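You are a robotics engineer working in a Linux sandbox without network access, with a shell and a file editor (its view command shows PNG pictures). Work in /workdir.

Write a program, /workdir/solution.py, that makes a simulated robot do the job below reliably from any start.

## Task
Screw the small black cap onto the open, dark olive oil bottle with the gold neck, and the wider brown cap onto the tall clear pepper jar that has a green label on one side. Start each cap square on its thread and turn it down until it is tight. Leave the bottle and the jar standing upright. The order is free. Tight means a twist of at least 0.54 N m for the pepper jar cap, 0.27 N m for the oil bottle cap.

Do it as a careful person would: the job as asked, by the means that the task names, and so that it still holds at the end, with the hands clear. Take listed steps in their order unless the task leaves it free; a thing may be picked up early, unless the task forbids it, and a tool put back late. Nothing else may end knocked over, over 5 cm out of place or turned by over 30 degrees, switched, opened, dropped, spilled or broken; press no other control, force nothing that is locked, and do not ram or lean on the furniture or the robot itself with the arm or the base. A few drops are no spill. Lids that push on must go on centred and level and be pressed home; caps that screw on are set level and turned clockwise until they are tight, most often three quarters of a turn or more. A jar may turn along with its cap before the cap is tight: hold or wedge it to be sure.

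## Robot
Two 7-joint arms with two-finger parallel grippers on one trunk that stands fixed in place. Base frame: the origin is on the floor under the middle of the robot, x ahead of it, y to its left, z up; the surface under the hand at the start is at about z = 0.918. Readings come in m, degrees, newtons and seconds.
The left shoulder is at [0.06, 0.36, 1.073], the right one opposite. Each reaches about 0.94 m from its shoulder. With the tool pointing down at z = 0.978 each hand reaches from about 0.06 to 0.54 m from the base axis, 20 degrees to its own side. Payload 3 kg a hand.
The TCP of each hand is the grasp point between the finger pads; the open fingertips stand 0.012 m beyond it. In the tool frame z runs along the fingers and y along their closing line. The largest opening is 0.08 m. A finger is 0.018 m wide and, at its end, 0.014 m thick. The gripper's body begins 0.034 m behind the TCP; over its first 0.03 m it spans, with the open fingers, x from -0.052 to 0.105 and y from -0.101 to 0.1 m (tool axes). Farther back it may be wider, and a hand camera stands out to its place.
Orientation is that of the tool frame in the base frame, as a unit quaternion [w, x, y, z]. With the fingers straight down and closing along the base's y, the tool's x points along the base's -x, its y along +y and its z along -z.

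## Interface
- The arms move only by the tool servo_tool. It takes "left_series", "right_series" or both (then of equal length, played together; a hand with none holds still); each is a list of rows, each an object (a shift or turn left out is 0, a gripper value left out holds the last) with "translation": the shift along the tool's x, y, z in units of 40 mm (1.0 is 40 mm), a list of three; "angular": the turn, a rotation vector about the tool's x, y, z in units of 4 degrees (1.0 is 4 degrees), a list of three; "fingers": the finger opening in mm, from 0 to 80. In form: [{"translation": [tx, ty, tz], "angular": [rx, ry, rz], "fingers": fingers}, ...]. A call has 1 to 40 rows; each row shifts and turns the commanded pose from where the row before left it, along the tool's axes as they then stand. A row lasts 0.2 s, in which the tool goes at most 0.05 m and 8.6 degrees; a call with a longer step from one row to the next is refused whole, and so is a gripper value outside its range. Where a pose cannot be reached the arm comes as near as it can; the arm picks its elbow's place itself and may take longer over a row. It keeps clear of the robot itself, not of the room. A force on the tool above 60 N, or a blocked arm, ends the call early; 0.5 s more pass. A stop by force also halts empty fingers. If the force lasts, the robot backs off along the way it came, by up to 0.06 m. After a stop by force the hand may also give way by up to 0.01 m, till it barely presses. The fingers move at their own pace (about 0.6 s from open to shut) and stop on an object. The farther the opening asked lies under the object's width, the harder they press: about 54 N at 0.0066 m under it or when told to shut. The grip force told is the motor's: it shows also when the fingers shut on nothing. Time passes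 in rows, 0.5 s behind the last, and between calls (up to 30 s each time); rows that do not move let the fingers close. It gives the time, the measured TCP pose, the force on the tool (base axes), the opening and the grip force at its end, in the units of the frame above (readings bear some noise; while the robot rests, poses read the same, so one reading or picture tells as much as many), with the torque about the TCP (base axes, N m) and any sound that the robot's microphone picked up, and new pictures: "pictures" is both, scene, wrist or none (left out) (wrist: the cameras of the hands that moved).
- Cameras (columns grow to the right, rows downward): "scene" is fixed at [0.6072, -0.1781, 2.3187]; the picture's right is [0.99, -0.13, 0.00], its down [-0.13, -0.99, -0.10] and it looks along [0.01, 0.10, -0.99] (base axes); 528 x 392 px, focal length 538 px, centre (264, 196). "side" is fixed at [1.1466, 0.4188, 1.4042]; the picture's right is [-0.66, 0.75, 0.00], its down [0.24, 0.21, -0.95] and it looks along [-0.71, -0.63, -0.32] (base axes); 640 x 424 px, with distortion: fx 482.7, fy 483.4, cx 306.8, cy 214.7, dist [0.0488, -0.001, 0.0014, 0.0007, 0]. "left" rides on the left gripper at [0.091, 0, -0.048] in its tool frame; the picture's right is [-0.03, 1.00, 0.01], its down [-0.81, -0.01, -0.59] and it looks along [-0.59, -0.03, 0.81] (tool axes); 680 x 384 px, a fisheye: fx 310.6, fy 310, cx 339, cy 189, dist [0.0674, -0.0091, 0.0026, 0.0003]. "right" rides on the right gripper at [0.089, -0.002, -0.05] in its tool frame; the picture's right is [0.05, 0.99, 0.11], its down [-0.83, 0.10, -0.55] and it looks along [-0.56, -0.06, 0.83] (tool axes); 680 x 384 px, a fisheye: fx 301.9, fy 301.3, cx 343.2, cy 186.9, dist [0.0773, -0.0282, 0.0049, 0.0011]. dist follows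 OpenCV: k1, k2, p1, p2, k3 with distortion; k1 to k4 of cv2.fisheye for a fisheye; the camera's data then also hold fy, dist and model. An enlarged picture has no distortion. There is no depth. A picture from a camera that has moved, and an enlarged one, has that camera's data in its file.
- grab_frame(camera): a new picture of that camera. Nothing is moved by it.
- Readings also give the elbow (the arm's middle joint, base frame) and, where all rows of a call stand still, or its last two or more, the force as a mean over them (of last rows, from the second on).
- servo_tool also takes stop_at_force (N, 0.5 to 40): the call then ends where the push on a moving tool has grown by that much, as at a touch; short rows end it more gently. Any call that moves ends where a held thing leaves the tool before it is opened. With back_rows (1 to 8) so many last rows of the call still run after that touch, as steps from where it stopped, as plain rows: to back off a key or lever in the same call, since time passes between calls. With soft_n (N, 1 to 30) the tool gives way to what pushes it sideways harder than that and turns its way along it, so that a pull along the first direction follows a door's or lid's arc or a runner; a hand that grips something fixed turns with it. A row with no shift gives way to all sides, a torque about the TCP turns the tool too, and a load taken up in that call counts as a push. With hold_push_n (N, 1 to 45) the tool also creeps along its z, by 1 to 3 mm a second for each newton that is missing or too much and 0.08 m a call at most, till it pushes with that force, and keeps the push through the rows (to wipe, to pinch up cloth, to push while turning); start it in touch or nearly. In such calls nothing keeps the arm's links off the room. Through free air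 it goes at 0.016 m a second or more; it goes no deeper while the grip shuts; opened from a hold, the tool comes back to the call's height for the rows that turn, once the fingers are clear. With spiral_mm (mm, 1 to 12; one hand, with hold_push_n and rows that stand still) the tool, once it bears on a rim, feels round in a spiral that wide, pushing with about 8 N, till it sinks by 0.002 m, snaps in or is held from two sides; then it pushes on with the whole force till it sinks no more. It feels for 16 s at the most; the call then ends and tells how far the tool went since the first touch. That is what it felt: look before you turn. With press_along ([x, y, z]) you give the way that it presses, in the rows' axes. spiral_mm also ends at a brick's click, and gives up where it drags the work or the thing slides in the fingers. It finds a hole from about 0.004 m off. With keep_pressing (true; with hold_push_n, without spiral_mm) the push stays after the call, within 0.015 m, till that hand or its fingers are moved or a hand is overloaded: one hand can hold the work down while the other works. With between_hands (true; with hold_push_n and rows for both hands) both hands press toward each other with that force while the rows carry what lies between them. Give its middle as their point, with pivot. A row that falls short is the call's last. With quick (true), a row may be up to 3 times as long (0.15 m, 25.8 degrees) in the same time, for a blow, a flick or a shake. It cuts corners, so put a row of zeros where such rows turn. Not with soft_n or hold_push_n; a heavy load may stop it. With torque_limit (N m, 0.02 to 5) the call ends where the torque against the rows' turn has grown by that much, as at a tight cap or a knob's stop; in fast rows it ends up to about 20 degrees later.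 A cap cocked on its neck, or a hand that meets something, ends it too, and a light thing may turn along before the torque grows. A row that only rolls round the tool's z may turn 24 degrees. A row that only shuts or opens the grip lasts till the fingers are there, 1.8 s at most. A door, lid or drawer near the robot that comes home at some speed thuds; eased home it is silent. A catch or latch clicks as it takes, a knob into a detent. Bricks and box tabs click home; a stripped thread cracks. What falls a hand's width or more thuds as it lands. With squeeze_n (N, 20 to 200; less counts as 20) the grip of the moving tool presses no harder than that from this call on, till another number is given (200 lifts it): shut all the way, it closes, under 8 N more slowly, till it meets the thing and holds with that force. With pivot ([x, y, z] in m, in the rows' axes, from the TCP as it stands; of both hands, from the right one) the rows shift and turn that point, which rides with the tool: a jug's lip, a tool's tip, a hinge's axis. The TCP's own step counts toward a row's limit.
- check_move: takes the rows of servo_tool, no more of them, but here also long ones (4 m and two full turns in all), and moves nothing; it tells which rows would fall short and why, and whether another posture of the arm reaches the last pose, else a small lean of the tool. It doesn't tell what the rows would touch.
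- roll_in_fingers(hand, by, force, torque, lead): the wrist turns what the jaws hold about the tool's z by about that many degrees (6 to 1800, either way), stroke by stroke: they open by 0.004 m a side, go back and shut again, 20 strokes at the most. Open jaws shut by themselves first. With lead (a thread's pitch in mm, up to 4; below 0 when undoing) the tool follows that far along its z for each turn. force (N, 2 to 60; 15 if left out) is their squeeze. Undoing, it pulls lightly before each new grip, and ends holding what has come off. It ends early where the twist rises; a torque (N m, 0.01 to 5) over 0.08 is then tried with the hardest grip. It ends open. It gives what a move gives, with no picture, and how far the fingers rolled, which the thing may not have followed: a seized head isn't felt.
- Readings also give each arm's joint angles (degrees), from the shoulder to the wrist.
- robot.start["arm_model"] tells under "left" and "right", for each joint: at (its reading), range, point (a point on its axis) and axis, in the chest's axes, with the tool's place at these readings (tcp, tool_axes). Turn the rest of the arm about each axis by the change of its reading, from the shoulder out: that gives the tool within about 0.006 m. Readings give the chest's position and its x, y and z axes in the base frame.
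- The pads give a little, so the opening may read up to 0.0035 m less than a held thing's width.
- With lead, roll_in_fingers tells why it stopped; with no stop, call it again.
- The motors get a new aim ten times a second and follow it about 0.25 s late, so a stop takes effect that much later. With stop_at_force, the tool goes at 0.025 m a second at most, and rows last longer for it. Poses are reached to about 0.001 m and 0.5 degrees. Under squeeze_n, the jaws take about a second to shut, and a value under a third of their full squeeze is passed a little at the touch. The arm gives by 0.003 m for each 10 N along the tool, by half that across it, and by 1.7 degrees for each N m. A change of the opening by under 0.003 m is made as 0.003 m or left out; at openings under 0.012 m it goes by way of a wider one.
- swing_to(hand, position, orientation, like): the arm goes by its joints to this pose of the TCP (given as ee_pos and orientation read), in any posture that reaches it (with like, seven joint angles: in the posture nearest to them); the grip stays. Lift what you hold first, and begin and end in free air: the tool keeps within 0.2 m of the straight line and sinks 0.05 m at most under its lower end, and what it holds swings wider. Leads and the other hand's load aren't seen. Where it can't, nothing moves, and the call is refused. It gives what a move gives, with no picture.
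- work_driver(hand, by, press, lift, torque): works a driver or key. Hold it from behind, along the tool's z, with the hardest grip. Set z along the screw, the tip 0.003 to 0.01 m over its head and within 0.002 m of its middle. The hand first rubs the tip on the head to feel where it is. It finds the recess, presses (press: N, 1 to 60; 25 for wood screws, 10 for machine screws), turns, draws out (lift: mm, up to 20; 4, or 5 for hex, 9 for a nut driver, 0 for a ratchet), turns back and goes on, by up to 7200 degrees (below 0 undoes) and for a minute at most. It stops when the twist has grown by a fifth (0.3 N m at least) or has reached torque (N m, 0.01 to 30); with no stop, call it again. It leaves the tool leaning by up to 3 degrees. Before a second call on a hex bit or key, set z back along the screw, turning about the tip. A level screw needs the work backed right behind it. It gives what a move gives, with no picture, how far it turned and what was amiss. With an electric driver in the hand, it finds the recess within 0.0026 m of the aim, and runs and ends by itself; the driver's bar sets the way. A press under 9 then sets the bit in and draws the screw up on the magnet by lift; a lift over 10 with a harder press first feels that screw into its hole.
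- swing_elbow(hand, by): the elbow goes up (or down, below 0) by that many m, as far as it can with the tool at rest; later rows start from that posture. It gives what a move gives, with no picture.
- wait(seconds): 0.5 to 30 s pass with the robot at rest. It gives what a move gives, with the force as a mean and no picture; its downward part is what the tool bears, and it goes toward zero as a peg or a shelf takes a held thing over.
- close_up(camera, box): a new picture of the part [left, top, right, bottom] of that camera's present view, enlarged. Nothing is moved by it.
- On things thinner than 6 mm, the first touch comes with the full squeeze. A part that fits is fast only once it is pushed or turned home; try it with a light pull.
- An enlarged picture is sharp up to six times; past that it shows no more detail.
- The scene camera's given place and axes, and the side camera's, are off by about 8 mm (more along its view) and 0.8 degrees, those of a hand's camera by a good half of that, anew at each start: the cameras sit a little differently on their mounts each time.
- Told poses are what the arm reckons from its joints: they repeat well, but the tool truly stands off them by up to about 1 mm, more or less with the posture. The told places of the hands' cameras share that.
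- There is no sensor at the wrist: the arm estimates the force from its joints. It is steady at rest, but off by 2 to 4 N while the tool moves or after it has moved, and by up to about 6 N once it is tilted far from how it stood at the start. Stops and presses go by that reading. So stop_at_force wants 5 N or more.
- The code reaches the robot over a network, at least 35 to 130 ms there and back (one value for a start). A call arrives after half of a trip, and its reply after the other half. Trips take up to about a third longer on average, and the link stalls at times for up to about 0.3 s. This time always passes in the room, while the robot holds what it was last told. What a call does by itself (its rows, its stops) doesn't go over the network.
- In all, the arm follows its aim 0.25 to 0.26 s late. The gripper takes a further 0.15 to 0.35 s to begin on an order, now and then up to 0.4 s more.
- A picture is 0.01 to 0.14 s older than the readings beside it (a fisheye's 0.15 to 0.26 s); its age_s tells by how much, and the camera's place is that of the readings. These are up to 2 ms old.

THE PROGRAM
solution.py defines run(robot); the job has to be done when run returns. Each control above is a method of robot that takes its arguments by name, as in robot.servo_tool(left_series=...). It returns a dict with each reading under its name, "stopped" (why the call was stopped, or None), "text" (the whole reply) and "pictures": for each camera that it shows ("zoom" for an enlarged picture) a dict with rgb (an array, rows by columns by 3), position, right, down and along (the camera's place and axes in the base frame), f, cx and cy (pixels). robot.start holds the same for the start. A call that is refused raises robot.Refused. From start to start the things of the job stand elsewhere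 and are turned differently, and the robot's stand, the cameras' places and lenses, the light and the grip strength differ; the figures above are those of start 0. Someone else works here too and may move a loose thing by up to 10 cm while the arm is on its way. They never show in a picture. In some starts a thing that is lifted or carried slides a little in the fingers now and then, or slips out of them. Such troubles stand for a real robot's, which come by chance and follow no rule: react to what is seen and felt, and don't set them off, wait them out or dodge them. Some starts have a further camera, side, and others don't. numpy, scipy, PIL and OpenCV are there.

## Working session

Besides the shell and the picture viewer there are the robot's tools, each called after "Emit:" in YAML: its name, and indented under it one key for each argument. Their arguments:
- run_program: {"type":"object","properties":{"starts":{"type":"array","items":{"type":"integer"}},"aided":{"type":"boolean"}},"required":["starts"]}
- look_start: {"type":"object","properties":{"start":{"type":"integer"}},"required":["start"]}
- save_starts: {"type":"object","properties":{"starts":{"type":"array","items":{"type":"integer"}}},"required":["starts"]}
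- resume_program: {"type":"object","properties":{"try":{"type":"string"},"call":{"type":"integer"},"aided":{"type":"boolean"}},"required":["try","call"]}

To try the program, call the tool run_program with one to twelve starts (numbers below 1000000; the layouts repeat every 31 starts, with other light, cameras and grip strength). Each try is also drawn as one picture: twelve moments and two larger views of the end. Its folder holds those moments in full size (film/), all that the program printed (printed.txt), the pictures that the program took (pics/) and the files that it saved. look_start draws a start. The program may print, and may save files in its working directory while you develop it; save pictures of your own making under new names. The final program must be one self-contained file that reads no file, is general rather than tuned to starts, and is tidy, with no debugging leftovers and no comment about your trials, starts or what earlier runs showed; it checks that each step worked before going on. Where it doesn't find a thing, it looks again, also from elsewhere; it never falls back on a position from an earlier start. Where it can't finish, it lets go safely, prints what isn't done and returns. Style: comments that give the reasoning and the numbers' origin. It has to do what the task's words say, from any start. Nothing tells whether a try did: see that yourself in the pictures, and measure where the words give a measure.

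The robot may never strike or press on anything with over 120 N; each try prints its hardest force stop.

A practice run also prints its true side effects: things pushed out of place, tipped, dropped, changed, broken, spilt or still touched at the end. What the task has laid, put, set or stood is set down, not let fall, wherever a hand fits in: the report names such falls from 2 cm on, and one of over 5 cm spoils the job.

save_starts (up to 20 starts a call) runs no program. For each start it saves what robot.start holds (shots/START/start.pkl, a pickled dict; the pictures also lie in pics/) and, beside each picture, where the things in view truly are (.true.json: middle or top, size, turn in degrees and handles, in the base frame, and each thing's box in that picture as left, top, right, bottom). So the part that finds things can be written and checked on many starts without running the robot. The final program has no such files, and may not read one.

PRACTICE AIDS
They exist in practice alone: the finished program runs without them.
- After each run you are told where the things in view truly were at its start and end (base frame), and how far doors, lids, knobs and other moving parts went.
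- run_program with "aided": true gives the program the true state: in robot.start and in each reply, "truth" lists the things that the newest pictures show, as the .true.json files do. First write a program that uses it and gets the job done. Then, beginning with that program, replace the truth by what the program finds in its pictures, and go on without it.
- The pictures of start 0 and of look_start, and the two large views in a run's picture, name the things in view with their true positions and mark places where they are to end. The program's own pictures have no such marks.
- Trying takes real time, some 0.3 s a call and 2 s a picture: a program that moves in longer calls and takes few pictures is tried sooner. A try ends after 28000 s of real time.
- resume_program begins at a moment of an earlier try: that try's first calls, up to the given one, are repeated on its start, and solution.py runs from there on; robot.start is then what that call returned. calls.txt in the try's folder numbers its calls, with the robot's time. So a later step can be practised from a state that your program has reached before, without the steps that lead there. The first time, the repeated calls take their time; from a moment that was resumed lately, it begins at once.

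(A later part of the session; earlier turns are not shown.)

```bash
cd /workdir && cat src/70_job.py
```

```text
# ---------------------------------------------------------------------------------------------
# The job
# ---------------------------------------------------------------------------------------------

# The left hand's survey (x, y, z, yaw, pitch): all above the hands' starting height, and with
# enough turning to show how the camera sits.  The right hand takes the mirror images in an order
# that keeps the hands 0.4 m apart.
STATIONS = np.array([(0.30, 0.46, 1.42, -25, 78), (0.30, 0.27, 1.50, -15, 88), (0.30, 0.08, 1.42, 0, 75),
                     (0.43, 0.04, 1.40, 35, 85), (0.56, 0.17, 1.37, 10, 85), (0.44, 0.25, 1.47, -35, 86),
                     (0.62, 0.32, 1.37, -55, 80), (0.47, 0.46, 1.40, -30, 95), (0.55, 0.50, 1.46, -20, 60),
                     (0.52, 0.20, 1.48, 15, 60)])
RIGHT_ORDER = [2, 1, 0, 7, 6, 5, 4, 3, 9, 8]
ELSEWHERE = np.array([0.02, 0.1, 0, 25, -5])  # added to the stations when a thing was not found
COUNTER = 0.918  # the data sheet's rough height, only to start the fits from
# The share of an outline that has to lie on edges.  A true fit has 0.55 to 0.95, a chance one up
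# to 0.25 in a whole survey and up to 0.45 in a single picture.
SEEN_IN_SURVEY, SEEN = 0.35, 0.5
PATIENCE = 4  # failures after which a vessel is given up


class Job:
    def __init__(self, robot):
        self.rig = Rig(robot)
        self.vessels = [Bottle(), Jar()]
        self.caps = [vessel.cap for vessel in self.vessels]
        self.planner = None
        self.current = None  # the vessel that is being worked on
        self.away = []  # vessels that have to go back, the last first
        self.engaged = {}  # grasp and opening of each hand that is nearer to a thing than its stand-off

    # ----- Seeing

    def tour(self, stations):
        """Both hands' pictures from all stations."""
        rig, views = self.rig, []
        tours = {"left": stations, "right": stations[RIGHT_ORDER] * (1, -1, 1, -1, 1)}
        for hand in HANDS:
            rig.shift(hand, np.array([-0.05, 0, 1.4 - rig.pose(hand)[0][2]]), step=0.03)
            if not self.held(hand):
                rig.fingers(hand, 0.08)
        for number in range(len(stations)):
            series = {f"{hand}_series": rig.rows(rig.pose(hand), (tour[number, :3], tool_axes(*tour[number, 3:])), 12)
                      + [{}] for hand, tour in tours.items()}
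            if rig.call("servo_tool", pictures="wrist", **series):
                raise Trouble(f"the survey was stopped: {rig.now['stopped']}")
            views += [rig.view(hand, HANDS) for hand in HANDS]
        return views

    def survey(self, stations):
        """Find the things, and map the rest."""
        views = self.tour(stations)
        self.rig.mounts.update({hand: mount for hand, mount in calibrate(views).items() if not self.held(hand)})
        points = edge_points(views)
        found = {}
        for vessel in self.vessels:
            cap = vessel.cap
            found[vessel] = vessel.locate(views, seeds_for(vessel, points, COUNTER), 0.01)
            if not vessel.tight and cap.grasp is None:
                loose = cap.locate(views, seeds_for(cap, points, COUNTER), 0.01)
                on_top = cap.fit(views, found[vessel][0] + vessel.cap_offset(), 0, 0.003)
                vessel.capped = on_top[2] > max(loose[2], SEEN)
                if not vessel.capped:
                    found[cap] = loose
        for thing, (_, _, share) in list(found.items()):
            if share < SEEN_IN_SURVEY:
                print(f"The {thing.name} is not to be seen standing on the counter.")
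                thing.pos = None
                del found[thing]
        if not found:
            raise Trouble("none of the things is to be seen")
        counter = np.median([pos[2] for pos, _, _ in found.values()])
        for thing, (pos, yaw, _) in found.items():
            self.note(thing, *thing.fit(views, np.r_[pos[:2], counter], yaw, 1e-5)[:2])
        things = [thing for thing in self.vessels + self.caps if thing.pos is not None]
        self.planner = Planner(Room(views, points, counter, things))

    def note(self, thing, pos, yaw):
        """A vessel belongs where it was first seen, or where someone else has put it since."""
        if thing.pos is None or norm(pos - thing.pos) > 0.02:
            thing.doubts = 0
            if thing not in self.away:
                thing.home = pos, yaw
        thing.put(pos, yaw)

    def look(self, hand, thing, view=None):
        """Measure the thing afresh.  Trouble if it has been moved, since the plan then is stale; but
        once a survey has found it unmoved after that, a poorer picture will do."""
        pos, yaw, share = thing.fit([view or self.rig.fresh_view(hand)], thing.pos, thing.yaw, 0.001)
        if share < SEEN - 0.1 * thing.doubts or norm(pos - thing.pos) > 0.012:
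            thing.doubts += 1
            raise Trouble(f"the {thing.name} is not where it should be")
        self.note(thing, pos, yaw)

    def look_past(self, hand, vessel):
        """Measure how the cap hangs in the hand, for it may have slid, and the vessel beyond it;
        tells whether that has stayed.  One picture for both, so that the camera's errors cancel."""
        rig, cap = self.rig, vessel.cap
        view, (tcp, tool) = rig.fresh_view(hand), rig.pose(hand)
        self.check_load(cap)
        pos = cap.risen(view, tcp + tool @ cap.hangs, -np.arange(0.004, cap.height, 0.004))
        cap.hangs = (pos - tcp) @ tool
        view.hide(*cap.sphere(pos))
        try:
            self.look(hand, vessel, view)
        except Trouble:  # a search 10 cm round saves a survey with the cap in the hand
            pos, yaw, share = vessel.locate([view], vessel.pos + 0.035 * GRID, 1e-5)
            if share < SEEN + 0.1:
                raise
            self.note(vessel, pos, yaw)
            return False
        return True

    # ----- Coming and going

    def held(self, hand):
        return [cap for cap in self.caps if cap.grasp is not None and cap.grasp.hand == hand]

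    def check_load(self, cap):
        if not self.rig.holds(cap.grasp.hand, cap.grasp.width):
            raise Trouble(f"the {cap.name} slipped out of the fingers")

    def go(self, hand, q):
        rig = self.rig
        start, gap = rig.read(hand, "joint angles"), rig.read(hand, "finger_gap")
        if abs(start - q).max() > 4 or norm(tool_pose(hand, q)[0] - rig.pose(hand)[0]) > 0.008:
            rig.swing(hand, self.planner.route(hand, start, q, gap, rig.body(OTHER[hand]), self.held(hand)))

    def take(self, thing, grasp, opening):
        """Look from the stand-off and again from just outside the thing, then close on it."""
        rig, hand = self.rig, str(grasp.hand)
        if OTHER[hand] not in self.engaged:
            self.go(OTHER[hand], REST)
        rig.fingers(hand, opening)
        self.go(hand, grasp.entry)
        self.look(hand, thing)
        self.engaged[hand] = grasp, opening
        outside = grasp.rise * UP if grasp.rise else 0.6 * grasp.away
        rig.move(hand, (thing.pos + grasp.offset + outside, grasp.tool))
        self.look(hand, thing)
        tcp = thing.pos + grasp.offset
        if rig.move(hand, (tcp + outside, grasp.tool), (tcp, grasp.tool), step=0.005, stop_at_force=10):
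            if norm(rig.pose(hand)[0] - tcp) > 0.004:
                raise Trouble(f"the fingers met something on their way to the {thing.name}")
        rig.fingers(hand, 0)
        if not rig.holds(hand, grasp.width):
            raise Trouble(f"the fingers did not close on the {thing.name}")
        return hand

    def leave(self, hand):
        """Go back to the stand-off the way the hand came; it opens first, unless it carries a cap."""
        grasp, opening = self.engaged.pop(hand)
        if not self.held(hand):
            self.rig.fingers(hand, opening)
        tcp, tool = self.rig.pose(hand)
        above = tcp + grasp.rise * UP
        self.rig.move(hand, (above, tool), (above - (STAND_OFF - grasp.rise) * tool[:, 2], tool), step=0.012)

    def set_down(self, hand, height):
        """Lower what the hand holds until it bears; it may have slid in the fingers."""
        return self.rig.shift(hand, -(height + 0.004) * UP, step=0.002, stop_at_force=6)

    # ----- The steps

    def carry(self, vessel, grasp, way, lift):
        rig = self.rig
        hand = self.take(vessel, grasp, 0.08)
        way = way + np.linspace(1, 0, len(way))[:, None] * (vessel.pos - way[0])
        poses = carried(grasp, way, lift)
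        if vessel not in self.away:
            self.away.append(vessel)
        try:
            rig.move(hand, poses[0], step=0.006)
            rig.move(hand, *poses[1:], step=0.012, turn=4)
        except Trouble:
            if rig.holds(hand, grasp.width):  # back to where it stood
                reached = np.argmin([norm(tcp - rig.pose(hand)[0]) for tcp, _ in poses])
                rig.move(hand, *poses[:max(reached, 1)][::-1], step=0.012, turn=4)
            raise
        finally:
            if rig.holds(hand, grasp.width):
                self.set_down(hand, rig.pose(hand)[0][2] - grasp.offset[2] - vessel.pos[2])
        vessel.put(way[-1], vessel.yaw + grasp.turn)
        self.leave(hand)
        self.look(hand, vessel)

    def put_back(self, vessel):
        if norm(vessel.pos - vessel.home[0]) > 0.025 or abs(wrap(vessel.yaw - vessel.home[1])) > 20:
            cost, carry = self.planner.returning(vessel)
            if cost == np.inf:
                raise Trouble(f"no way back for the {vessel.name}")
            self.carry(vessel, *carry)
        self.away.remove(vessel)

    def pick_up(self, vessel):
        cap, (pick, _) = vessel.cap, self.planner.capping(vessel)[1]
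        hand = self.take(cap, pick, cap.opening)
        tcp, tool = self.rig.pose(hand)
        cap.grasp, cap.hangs = pick, (cap.pos - tcp) @ tool * (1, 0, 1)  # the fingers centre it
        if abs(cap.pos[2] - vessel.pos[2]) < 0.004:  # seen from so near, it gives the counter's height best
            vessel.pos = np.r_[vessel.pos[:2], cap.pos[2]]
        self.leave(hand)

    def lay_down(self, cap):
        grasp, hand = self.planner.laying(cap), str(cap.grasp.hand)
        self.go(hand, grasp.entry)
        self.engaged[hand] = grasp, cap.opening
        self.rig.move(hand, (cap.pos + CAP_RISE * UP - grasp.tool @ cap.hangs, grasp.tool))
        self.set_down(hand, CAP_RISE)
        cap.grasp = None
        self.leave(hand)

    def seat(self, vessel):
        """Bring the held cap, level, over the vessel and leave it sitting on the thread."""
        cap, hand = vessel.cap, str(vessel.cap.grasp.hand)
        with vessel.imagined(vessel.pos, vessel.yaw, capped=True):
            cost, seat = self.planner.placing([cap, vessel])
        if cost == np.inf:
            self.lay_down(cap)
            return

        def pose(offset):
            """Of the hand, with the cap's lower edge that far from the middle of the vessel's rim."""
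            return vessel.pos + vessel.height * UP + offset - seat.tool @ cap.hangs, seat.tool

        self.go(hand, seat.entry)
        if not self.look_past(hand, vessel):
            return
        self.engaged[hand] = seat, cap.opening
        self.rig.move(hand, pose((SLIDE + 0.005) * UP))
        if not self.look_past(hand, vessel):
            self.leave(hand)
            return
        if not self.feel_for_neck(hand, vessel, pose, seat.yaw):
            self.leave(hand)
            self.lay_down(cap)
            raise Trouble(f"the {cap.name} did not go over the neck")
        cap.grasp, vessel.capped = None, True
        vessel.put(vessel.pos, vessel.yaw)
        self.leave(hand)
        self.look(hand, cap)

    def feel_for_neck(self, hand, vessel, pose, yaw):
        """Lower the cap until it bears; tells whether that is on the thread.  It has 1.5 mm of play,
        so where it lands on the rim it is lifted and tried at the next likely spot."""
        rig, cap, depth = self.rig, vessel.cap, vessel.height - vessel.seat
        spots = turned(GRID * (0.0015, 0.001, 0), UP, yaw)  # the aim is worst along the camera's view
        odds = np.exp(-dot(GRID, GRID) / 2)
        for _ in range(8):
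            aim = odds.argmax()
            # Short legs downward take up the joints' backlash and correct for it.
            for air in (0.008, 0.005, 0.002, -depth - 0.004):
                if rig.move(hand, pose(spots[aim] + air * UP), step=0.003, stop_at_force=6):
                    break
            self.check_load(cap)
            reached = rig.pose(hand)[0] - pose(0)[0]
            if reached[2] < -depth / 2:
                return True
            odds[norm((spots - reached)[:, :2]) < 0.0012] /= 20
            odds[aim] /= 2
            # A cap that has slid on the way down may be on the thread all the same, and then the
            # vessel comes up with it.
            rig.shift(hand, 0.008 * UP)
            view, (tcp, tool) = rig.fresh_view(hand), rig.pose(hand)
            view.hide(*cap.sphere(tcp + tool @ cap.hangs - depth * UP))
            if (vessel.risen(view, vessel.pos, [0.007]) - vessel.pos)[2] > 0.004:
                self.set_down(hand, 0.008)
                return True
        return False

    def tighten(self, vessel):
        """Hold the vessel, run its cap down in strokes, and pull it tight with a fresh grip."""
        rig, cap = self.rig, vessel.cap
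        hold, turn = self.planner.tightening(vessel)[1]
        holder = self.take(vessel, hold, 0.08)
        hand = self.take(cap, turn, cap.opening)
        start, total, snug = rig.pose(hand)[0], 0.0, False

        def pose(angle):
            return start - LEAD * min(total + angle, THREAD) * UP, tool_axes(turn.yaw - angle, turn.pitch, turn.flip)

        def load():
            return (rig.twist(hand, cap.pos) - rig.twist(holder, cap.pos)) / 2

        for _ in range(6 + int(2 * THREAD / turn.stroke)):
            idle, stopped = load(), False
            if snug:  # plain rows, since a stop slackens both arms; each adds 0.1 to 0.3 N m
                for _ in range(24):
                    tcp, tool = rig.pose(hand)
                    rig.move(hand, (tcp, turned(tool.T, UP, -0.7).T))
                    if load() - idle > vessel.twist + 0.3:
                        break
            else:  # slowly where the thread may end: a stop takes 0.25 s
                brisk = np.clip(THREAD - 50 - total, 0, turn.stroke)
                if brisk > 0:
                    stopped = rig.move(hand, pose(brisk), torque_limit=0.4)
                if brisk < turn.stroke and not stopped:
                    stopped = rig.move(hand, pose(turn.stroke), turn=1.5, torque_limit=vessel.twist + 0.1)
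            total += wrap(turn.yaw + 90 * turn.flip - bearing(rig.pose(hand)[1][:, 1]))
            # What the torque drops by as the fingers open is free of the readings' offsets.
            twist = load()
            rig.fingers(hand, cap.opening)
            twist -= load()
            print(f"stroke: total {total:.0f} twist {twist:.2f} stopped {stopped} snug {snug}")
            if snug and twist > vessel.twist + 0.12:  # three times the noise
                break
            snug = stopped or twist > vessel.twist
            rig.move(hand, pose(0), turn=8)
            rig.fingers(hand, 0)
        else:
            raise Trouble(f"the {cap.name} does not get tight")
        self.leave(hand)
        self.leave(holder)
        vessel.tight = True
        self.look(hand, vessel)
        print(f"The {cap.name} is tight on the {vessel.name}: {twist:.2f} N m after {total:.0f} degrees.")

    # ----- Their order

    def choose(self, todo):
        """Cost, carry (or None) and vessel of the easiest way to get on."""
        planner = self.planner
        costs = {vessel: planner.work(vessel) for vessel in todo}
        begun = [vessel for vessel in todo if (vessel.capped or vessel in self.away) and costs[vessel] < np.inf]
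        vessel = min(begun or todo, key=costs.get)
        if begun or costs[vessel] < 7:
            return costs[vessel], None, vessel
        cost, carry, vessel = cheapest((*planner.fetching(vessel), vessel) for vessel in todo)
        for other in self.vessels:
            if cost == np.inf and other is not vessel and other.pos is not None and other not in self.away:
                return (*planner.parking(other, vessel), other)
        return cost, carry, vessel

    def step(self):
        """Do the next thing; tells whether there was any."""
        standing = [vessel for vessel in self.vessels if vessel.pos is not None]
        todo = [vessel for vessel in standing
                if not vessel.tight and vessel.cap.pos is not None and vessel.failures < PATIENCE]
        waiting = [vessel for vessel in self.away if vessel in standing and vessel not in todo]
        for self.current in self.vessels:
            if self.current.cap.grasp is not None:
                if self.current in todo:
                    self.seat(self.current)
                else:
                    self.lay_down(self.current.cap)
                return True
        if todo:
            cost, carry, self.current = self.choose(todo)
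            if cost == np.inf:
                raise Trouble(f"no way to get both hands to the {self.current.name}")
            if carry:
                self.carry(self.current, *carry)
            elif self.current.capped:
                self.tighten(self.current)
            else:
                self.pick_up(self.current)
        elif waiting:
            self.put_back(waiting[-1])
        return bool(todo or waiting)

    def withdraw(self):
        """Get both hands clear, as far as that goes."""
        for cap in self.caps:
            if cap.grasp is not None and not self.rig.holds(cap.grasp.hand, cap.grasp.width):
                cap.grasp = None
        for hand in reversed(list(self.engaged)):
            with suppress(Trouble):
                self.leave(hand)
        for hand in sorted(HANDS, key=lambda hand: -self.rig.pose(hand)[0][2]) if self.planner else ():
            with suppress(Trouble):
                self.go(hand, REST)

    def left_to_do(self):
        return ([f"the {vessel.cap.name} is not tight on the {vessel.name}" for vessel in self.vessels
                 if not vessel.tight] + [f"the {vessel.name} is not back in its place" for vessel in self.away])


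def run(robot):
    job, elsewhere = Job(robot), False
    for _ in range(2 * PATIENCE):
        try:
            job.current = None
            job.survey(STATIONS + elsewhere * ELSEWHERE)
            for _ in range(20):  # twice what the job takes
                if not job.step():
                    break
        except Trouble as trouble:
            print(f"Looking again, since {trouble}.")
            if job.current:
                job.current.failures += 1
        job.withdraw()
        if not job.left_to_do():
            return
        elsewhere = not elsewhere and any(thing.pos is None for thing in job.vessels + job.caps)
    for cap in job.held("left") + job.held("right"):
        with suppress(Trouble):
            job.lay_down(cap)
    job.withdraw()
    print("Not done:", "; ".join(job.left_to_do()))
```

```bash
cd /workdir && cat src/30_camera.py src/35_things.py
```

```text
# ---------------------------------------------------------------------------------------------
# Cameras
# ---------------------------------------------------------------------------------------------

class View:
    """One picture of a hand's fisheye camera, with the poses of the camera and of the hand."""

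    def __init__(self, picture, hand, hand_pose):
        self.hand, self.hand_pose = hand, hand_pose
        self.rgb = np.ascontiguousarray(picture["rgb"], np.uint8)
        self.size = np.array(self.rgb.shape[1::-1])
        self.focal = np.array([picture["f"], picture.get("fy", picture["f"])], float)
        self.centre = np.array([picture["cx"], picture["cy"]]) - 0.5  # as a pixel index
        self.fisheye = list(map(float, picture["dist"]))
        axes = np.array([picture["right"], picture["down"], picture["along"]], float).T
        self.told = np.array(picture["position"], float), Rotation.from_matrix(axes).as_matrix()
        self.pos, self.axes = self.told
        # The picture without its grain; the fourth channel is 0 where the robot hides the room.
        self.soft = cv2.GaussianBlur(np.float32(np.dstack([self.rgb, np.ones(self.rgb.shape[:2])])), (0, 0), 0.7)
        self.free = self.soft[..., 3]

    def remount(self, mount):
        """Correct the told pose by a shift (m) and a turn (rad), both in the camera's axes."""
        pos, axes = self.told
        self.pos = pos + axes @ mount[:3]
        self.axes = axes @ Rotation.from_rotvec(mount[3:]).as_matrix()

    def in_tool_frame(self):
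        """The same picture with the hand as the world, and nothing hidden."""
        view, (tcp, tool) = copy.deepcopy(self), self.hand_pose
        view.pos, view.axes, view.soft[..., 3] = (self.pos - tcp) @ tool, tool.T @ self.axes, 1
        return view

    def project(self, points):
        kind = points.dtype.type  # single precision stays single: it is three times as fast
        x, y, z = np.tensordot(kind(self.axes), points - kind(self.pos), (0, -1))
        r = np.sqrt(x * x + y * y + 1e-14)
        t = np.minimum(np.arctan2(r, z), 1.5)
        k, t2 = self.fisheye, t * t
        scale = t / r * (1 + t2 * (k[0] + t2 * (k[1] + t2 * (k[2] + t2 * k[3]))))
        (fx, fy), (cx, cy) = self.focal.tolist(), self.centre.tolist()
        return np.stack([x * scale * fx + cx, y * scale * fy + cy], -1)

    def local_rays(self, pixels):
        flat = (np.asarray(pixels, float) - self.centre) / self.focal
        if flat.size:
            flat = cv2.fisheye.undistortPoints(flat.reshape(-1, 1, 2), np.eye(3),
                                               np.array(self.fisheye)).reshape(flat.shape)
        return unit(vec(flat[..., 0], flat[..., 1], 1))

    def rays(self, pixels):
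        return self.local_rays(pixels) @ self.axes.T

    def hide(self, centres, radii):
        """Mark what the robot's spheres cover, and the fisheye's dark corners, as unseen."""
        step = 4
        rows, cols = np.mgrid[0:self.size[1]:step, 0:self.size[0]:step] + (step - 1) / 2
        rays = self.rays(vec(cols, rows))
        to = centres - self.pos
        apart = norm(to) > radii + 0.015  # leaves out the spheres of the camera's own housing
        edge = np.sqrt(dot(to, to)[apart] - radii[apart] ** 2)
        free = (rays @ to[apart].T < edge).all(-1) & (rays @ self.axes[:, 2] > np.cos(0.98))
        self.free *= cv2.resize(free.astype(np.float32), tuple(map(int, self.size)))


def sample(image, pixels):
    """Bilinear values of a float image at any array of pixels; 0 outside of it."""
    flat = np.asarray(pixels, np.float32).reshape(-1, 2)
    padded = np.pad(flat, ((0, 1024 - len(flat) % 1024), (0, 0))).reshape(-1, 1024, 2)
    values = cv2.remap(image, padded, None, cv2.INTER_LINEAR)
    return values.reshape(-1, *image.shape[2:])[:len(flat)].reshape(pixels.shape[:-1] + image.shape[2:])


# ---------------------------------------------------------------------------------------------
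# The four things.  Their measures were taken with the hand cameras and the jaws.  An outline is
# an array of edge pieces, each with four vectors: its place, its direction, the way to its
# inside, and the mix of red, green and blue that is higher inside than outside.
# ---------------------------------------------------------------------------------------------

GRID = vec(*np.mgrid[-3:4, -3:4].reshape(2, -1), 0)
THREAD = 270  # degrees from a thread's start to its end: the task's three quarters of a turn
LEAD = 0.0036 / 360  # how far the caps sink for each degree
SLIDE = 0.022  # room that is left under a load, in case it slides: the length of a finger's pad
DARK, WHITE, GOLD, GREEN = np.array([(-1, -1, -1), (1, 1, 1), (3, 1, -3), (-4, 2.5, -1)]) / 3


def pieces(place, direction, inward, tint):
    return np.stack(np.broadcast_arrays(place, direction, inward, tint), -2).reshape(-1, 4, 3)


def line(start, end, inward, tint, count):
    start, end = np.array(start, float), np.array(end, float)
    return pieces(start + (end - start) * (np.arange(count)[:, None] + 0.5) / count,
                  unit(end - start), inward, tint)


def section(x, y, corner, count):
    """Points evenly round a rounded rectangle (or circle), and the outward normals there."""
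    out = heading(np.linspace(0.25, 360.25, 721))
    points = corner * out + np.sign(out) * (x - corner, y - corner, 0)
    run = np.r_[0, np.cumsum(norm(np.diff(points, axis=0)))]
    even = interp1d(run, np.c_[points, out], axis=0)(np.linspace(0, run[-1], count, endpoint=False))
    return even[:, :3], even[:, 3:]


def ring(eye, shape, height, inward, tint, rim=True):
    """A section with its inside above (1) or below (-1).  A rim is an outline where just one of
    its two faces is turned to the eye; a painted line shows on the near side."""
    points, out = shape
    facing = dot(unit((eye - points) * (1, 1, 0)), out)
    near_side = (eye[2] - height) * inward > 0 or not rim
    return pieces(points + height * UP, vec(-out[:, 1], out[:, 0], 0), inward * UP - rim * out,
                  tint)[facing > 0.1 if near_side else facing < -0.1]


def flanks(eye, shape, low, high, tint, count):
    """The two upright lines along which the eye grazes a prism."""
    points, out = shape
    aside = wrap(bearing(eye - points) - bearing(eye))
    return np.vstack([line(points[i] + low * UP, points[i] + high * UP, -out[i], tint, count)
                      for i in (aside.argmin(), aside.argmax())])


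def past(outline, eye, radius, *heights):
    """The pieces that level discs of that radius, on the axis at those heights, do not hide."""
    for height in heights:
        place = outline[:, 0]
        share = (height - place[:, 2]) / (eye[2] - place[:, 2])
        through = place + share[:, None] * (eye - place)
        outline = outline[(abs(share - 0.5) >= 0.5) | (norm(through[:, :2]) > radius)]
    return outline


class Thing:
    """Something that stands upright; pos is the middle of its foot (None: not found)."""
    square = False
    doubts = 0  # looks that failed although it had not moved

    def __init__(self, name, *solids):
        """Each solid is a prism from the foot up: half its x, half its y, corner radius, top."""
        self.name, self.solids = name, solids
        x, y, corner, _ = solids[0]
        self.radius, self.height = np.hypot(x - corner, y - corner) + corner, solids[-1][3]
        self.pos, self.yaw = None, 0.0

    def put(self, pos, yaw):
        self.pos, self.yaw = pos, yaw

    def distance(self, points):
        to = points - self.pos
        along, across = abs(to @ heading(self.yaw)), abs(to @ heading(self.yaw + 90))
        gaps = []
        for x, y, corner, top in self.solids:
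            side = np.hypot(np.maximum(along - x + corner, 0), np.maximum(across - y + corner, 0)) - corner
            end = abs(to[..., 2] - top / 2) - top / 2
            gaps.append(np.hypot(np.maximum(side, 0), np.maximum(end, 0)))
        return np.min(gaps, 0)

    def in_view(self, view, pos, yaw):
        """The outline in the room, as `view` would see it with the thing at that place."""
        spin = Rotation.from_euler("z", yaw, degrees=True).as_matrix()
        eye = (view.pos - pos) @ spin
        outline = self.outline(eye)
        outline = outline[abs(dot(unit(eye - outline[:, 0]), outline[:, 1])) < 0.98]  # else seen end on
        place, direction, inward = np.moveaxis(outline[:, :3] @ spin.T, 1, 0)
        across = unit(np.cross(place + pos - view.pos, direction))
        return place + pos, direction, across * np.sign(dot(across, inward))[:, None], outline[:, 3]

    def search(self, views, seeds):
        """The best few places near the seeds, by the contrast across the outline there."""
        shifts, tried = 0.005 * GRID, []
        for seed, yaw in itertools.product(seeds, np.arange(0.0, 360, 12) if self.square else [self.yaw]):
            score = 0
            for view in views:
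                place, _, across, tint = self.in_view(view, seed, yaw)
                inner, outer = (sample(view.soft, view.project(place + side * across + shifts[:, None]))
                                for side in (0.004, -0.004))
                contrast = dot(np.log((inner[..., :3] + 30) / (outer[..., :3] + 30)), tint)
                score = score + (np.tanh(contrast / 0.2) * inner[..., 3] * outer[..., 3]).mean(1)
            tried.append((score.max(), seed + shifts[score.argmax()], yaw))
        return [entry[1:] for entry in sorted(tried, key=lambda entry: -entry[0])[:4]]

    def edges(self, view, pos, yaw, span):
        """Outline points, rays to the strongest fitting edge within `span` of each, and the
        outline's direction; also the size of a pixel there, and how many points are in sight."""
        place, direction, across, tint = self.in_view(view, pos, yaw)
        pixel = norm(place - view.pos) / view.focal[0]
        steps = np.linspace(-1, 1, 41)
        reach = np.maximum(span, 3 * pixel)[:, None]
        probes = place[:, None] + (steps * reach)[..., None] * across[:, None]
        half = (np.maximum(0.7 * pixel[:, None], reach / 20) * across)[:, None]
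        inner, outer = (sum(sample(view.soft, view.project(probes + side * half + along * direction[:, None]))
                            for along in (-0.0005, 0, 0.0005)) / 3 for side in (1, -1))
        seen = np.minimum(inner, outer)[..., 3].min(1) > 0.5
        rise = dot((inner - outer)[..., :3], tint[:, None])
        top = (rise * (1 - 0.5 * steps ** 2))[:, 1:-1].argmax(1) + 1
        before, peak, after = (rise[np.arange(len(top)), top + k] for k in (-1, 0, 1))
        found = seen & (peak > 2.5) & (abs(steps[top]) < 0.9)  # 2.5 grey levels are above the grain
        offset = steps[top] + 0.05 * np.clip((after - before) / (2 * abs(2 * peak - before - after) + 1e-6), -2, 2)
        rays = unit(place + offset[:, None] * reach * across - view.pos)
        return place[found], rays[found], direction[found], pixel[found], seen.sum()

    def fit(self, views, pos, yaw, z_spread):
        """Move the outline onto the pictures' edges: place, yaw and the share of it that fits."""
        z = pos[2]
        for span in (0.006, 0.004, 0.002, 0.0015):
            found = [self.edges(view, pos, yaw, span) for view in views]
            place, rays, direction, pixel = (np.concatenate(part) for part in list(zip(*found))[:4])
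            if len(place) < 8:
                return pos, yaw, 0.0
            eyes = np.repeat([view.pos for view in views], [len(f[0]) for f in found], axis=0)
            normal = unit(np.cross(rays, direction)) / np.hypot(0.5 * pixel, span / 6)[:, None]

            def misses(change):
                moved = turned(place - pos, UP, self.square * change[3]) + pos + change[:3]
                return dot(moved - eyes, normal)

            def costs(change):
                miss = misses(change)  # Cauchy's loss, so that foreign edges hardly pull
                return np.r_[np.sign(miss) * np.sqrt(np.log1p(miss ** 2)),
                             change / (0.01, 0.01, 0.01, 15), (pos[2] + change[2] - z) / z_spread]

            change = least_squares(costs, np.zeros(4), x_scale=(1e-3, 1e-3, 1e-3, 1)).x
            share = (abs(misses(change)) < 2).sum() / (sum(f[4] for f in found) + 5)
            pos, yaw = pos + change[:3], yaw + self.square * change[3]
        return pos, yaw, share

    def risen(self, view, pos, rises):
        """Its place, if it is either still at pos or higher by one of `rises`.  In one picture a
        small rise looks like a shift to the side, which is much less likely: a millimetre of that
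        counts as 0.06 of the outline.  If in doubt, it has stayed."""
        fits = [self.fit([view], pos + rise * UP, self.yaw, 0.002 if rise else 0.0003) for rise in (0, *rises)]
        scores = [share - 60 * norm((place - pos)[:2]) for place, _, share in fits]
        return fits[np.argmax(scores) if max(scores) > scores[0] + 0.1 else 0][0]

    def locate(self, views, seeds, z_spread):
        fits = [self.fit(views, pos, yaw, z_spread) for pos, yaw in self.search(views, seeds)]
        return max(fits, key=lambda fit: fit[2])


class Cap(Thing):
    grasp = hangs = None  # while it is in a hand: how it was picked, and its foot in tool axes

    def __init__(self, name, radius, height):
        super().__init__(name, (radius, radius, radius, height))
        # Both edges are rounded off, so their outlines lie a little inside the wall's.
        self.wall, self.edge = (section(r, r, r, 36) for r in (radius, 0.975 * radius))
        self.opening = min(2 * radius + 0.024, 0.08)  # of the fingers, to come and go

    def sphere(self, pos):
        return pos[None] + self.height / 2 * UP, np.array([np.hypot(self.radius, self.height / 2)])

    def outline(self, eye):
        return np.vstack([ring(eye, self.edge, 0, 1, DARK), ring(eye, self.edge, self.height - 0.0005, -1, DARK),
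                          flanks(eye, self.wall, 0, self.height, DARK, 5)])


class Vessel(Thing):
    """seat is the height of the cap's lower edge once it sits on the thread, twist what the task
    calls tight (N m).  A grip is (height, how far the TCP stays short of the axis, width)."""
    home = None  # the place and yaw that it has to end at
    capped = tight = False
    failures = 0

    def parts(self):
        return [self, self.cap] if self.capped else [self]

    def lifting_grips(self):
        """A cap bears the vessel only once it is screwed down."""
        top = [self.cap_grip] if self.tight else [] if self.capped else [self.mouth_grip]
        return top + self.neck_grips + self.body_grips[-1:]

    def cap_offset(self):
        return (self.seat - self.tight * THREAD * LEAD) * UP

    def put(self, pos, yaw):
        self.pos, self.yaw = pos, yaw
        if self.capped:
            self.cap.pos = pos + self.cap_offset()

    def outline(self, eye):
        own = self.bare_outline(eye)
        if not self.capped:
            return own
        cap = self.cap.outline(eye - self.cap_offset())
        cap[:, 0] += self.cap_offset()
        own, edge = own[own[:, 0, 2] < self.seat - 0.005], self.cap_offset()[2]
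        return np.vstack([past(own, eye, self.cap.radius + 0.001, edge, edge + self.cap.height), cap])

    @contextmanager
    def imagined(self, pos, yaw, capped):
        """For planning: as if it stood there."""
        truly = self.pos, self.yaw, self.capped, self.cap.pos
        self.capped = capped
        self.put(pos, yaw)
        try:
            yield
        finally:
            self.pos, self.yaw, self.capped, self.cap.pos = truly


class Bottle(Vessel):
    seat, twist, square = 0.2305, 0.27, False
    body_grips = [(height, 0.003, 0.052) for height in (0.11, 0.135)]
    neck_grips, mouth_grip, cap_grip = [(0.208, 0, 0.0266)], (0.234, 0, 0.026), (0.24, 0, 0.0304)
    body, band, finish = (section(r, r, r, 72) for r in (0.0248, 0.0135, 0.0123))

    def __init__(self):
        super().__init__("oil bottle", (0.026, 0.026, 0.026, 0.16), (0.02, 0.02, 0.02, 0.178),
                         (0.0133, 0.0133, 0.0133, 0.243))
        self.cap = Cap("black cap", 0.0152, 0.019)

    def bare_outline(self, eye):
        """Black body and finish, and the gold band between them; from right above, just the lip."""
        if unit(eye - self.height * UP)[2] > 0.96:
            return ring(eye, self.band, 0.239, -1, DARK)[::2]
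        return np.vstack([
            ring(eye, self.body, 0, 1, DARK)[::6], flanks(eye, self.body, 0.005, 0.14, DARK, 6),
            ring(eye, self.band, 0.1927, 1, GOLD, rim=False)[::2],
            ring(eye, self.band, 0.2272, -1, GOLD, rim=False)[::2], flanks(eye, self.band, 0.193, 0.227, GOLD, 6),
            flanks(eye, self.finish, 0.228, 0.243, DARK, 4), ring(eye, self.finish, 0.243, -1, DARK)[::4]])


class Jar(Vessel):
    seat, twist, square = 0.179, 0.54, True
    body_grips = [(height, short, 0.068) for height in (0.105, 0.13) for short in (0.009, 0.015)]
    neck_grips, mouth_grip, cap_grip = [], (0.187, 0, 0.045), (0.192, 0, 0.0615)
    glass, corns = section(0.0303, 0.0345, 0.0125, 144), section(0.0285, 0.0315, 0.015, 24)
    shoulder = section(0.0293, 0.0325, 0.0175, 32)
    # Half the width, y at the sides and in the middle, lower and upper edge, colour.
    green, white = (0.027, -0.0314, -0.0356, 0.0315, 0.136, GREEN), (0.0182, 0.036, 0.036, 0.03, 0.13, WHITE)

    def __init__(self):
        super().__init__("pepper jar", (0.032, 0.036, 0.012, 0.162), (0.022, 0.025, 0.012, 0.197))
        self.cap = Cap("brown cap", 0.0312, 0.024)

    def bare_outline(self, eye):
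        """The glass, which is a little darker than what is behind it, most of all at the shoulder
        from above; the peppercorns in it; the green label; and, from its front, the white one."""
        parts = [flanks(eye, self.glass, 0.02, 0.15, DARK, 8), ring(eye, self.glass, 0.001, 1, DARK)[::7],
                 ring(eye, self.corns, 0.0173, -1, DARK)]
        if unit(eye - 0.166 * UP)[2] > 0.6:
            parts.append(ring(eye, self.shoulder, 0.166, -1, DARK))
        for x, y_side, y, low, high, tint in [self.green] + [self.white] * int(eye[1] > 0.04):
            if abs(eye[1] - y) > 0.12 * norm(eye - 0.08 * UP):  # else it is seen edge on
                parts += [line((s * x, y_side, low), (s * x, y_side, high), (-s, 0, 0), tint, 8) for s in (1, -1)]
                parts += [line((-0.016, y, z), (0.016, y, z), s * UP, tint, 6) for z, s in ((low, 1), (high, -1))]
        outline = np.vstack(parts)
        for x, _, y, low, high, _ in (self.green, self.white):  # they hide what is behind them
            place = outline[:, 0]
            share = (y - place[:, 1]) / (eye[1] - place[:, 1])
            through = place + share[:, None] * (eye - place) - (0, y, (low + high) / 2)
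            behind = (abs(share - 0.5) < 0.5) & (abs(y - place[:, 1]) > 0.005)
            outline = outline[~(behind & (abs(through) < (x + 0.001, 1, (high - low) / 2 + 0.003)).all(1))]
        return outline


def seeds_for(thing, points, counter):
    """Places where the room's edge points cluster like the thing's upper part, with none above."""
    heights = points[:, 2] - counter
    grid = np.mgrid[0.2:1.1:0.005, -0.8:0.8:0.005].reshape(2, -1).T

    def count(low, high, radius):
        layer = points[(low < heights) & (heights < high), :2]
        return cKDTree(layer).query_ball_point(grid, radius, return_length=True)

    low, top = 0.6 * thing.height - 0.02, thing.height + 0.015
    score = count(low, top, thing.radius + 0.005) / (
        count(low, top, thing.radius + 0.02) + 3 * count(top + 0.01, 1, 0.8 * thing.radius) + 60)
    seeds = []
    for _ in range(8):
        seeds.append(np.r_[grid[score.argmax()], counter])
        score[norm(grid - seeds[-1][:2]) < 0.025] = 0
    return seeds
```

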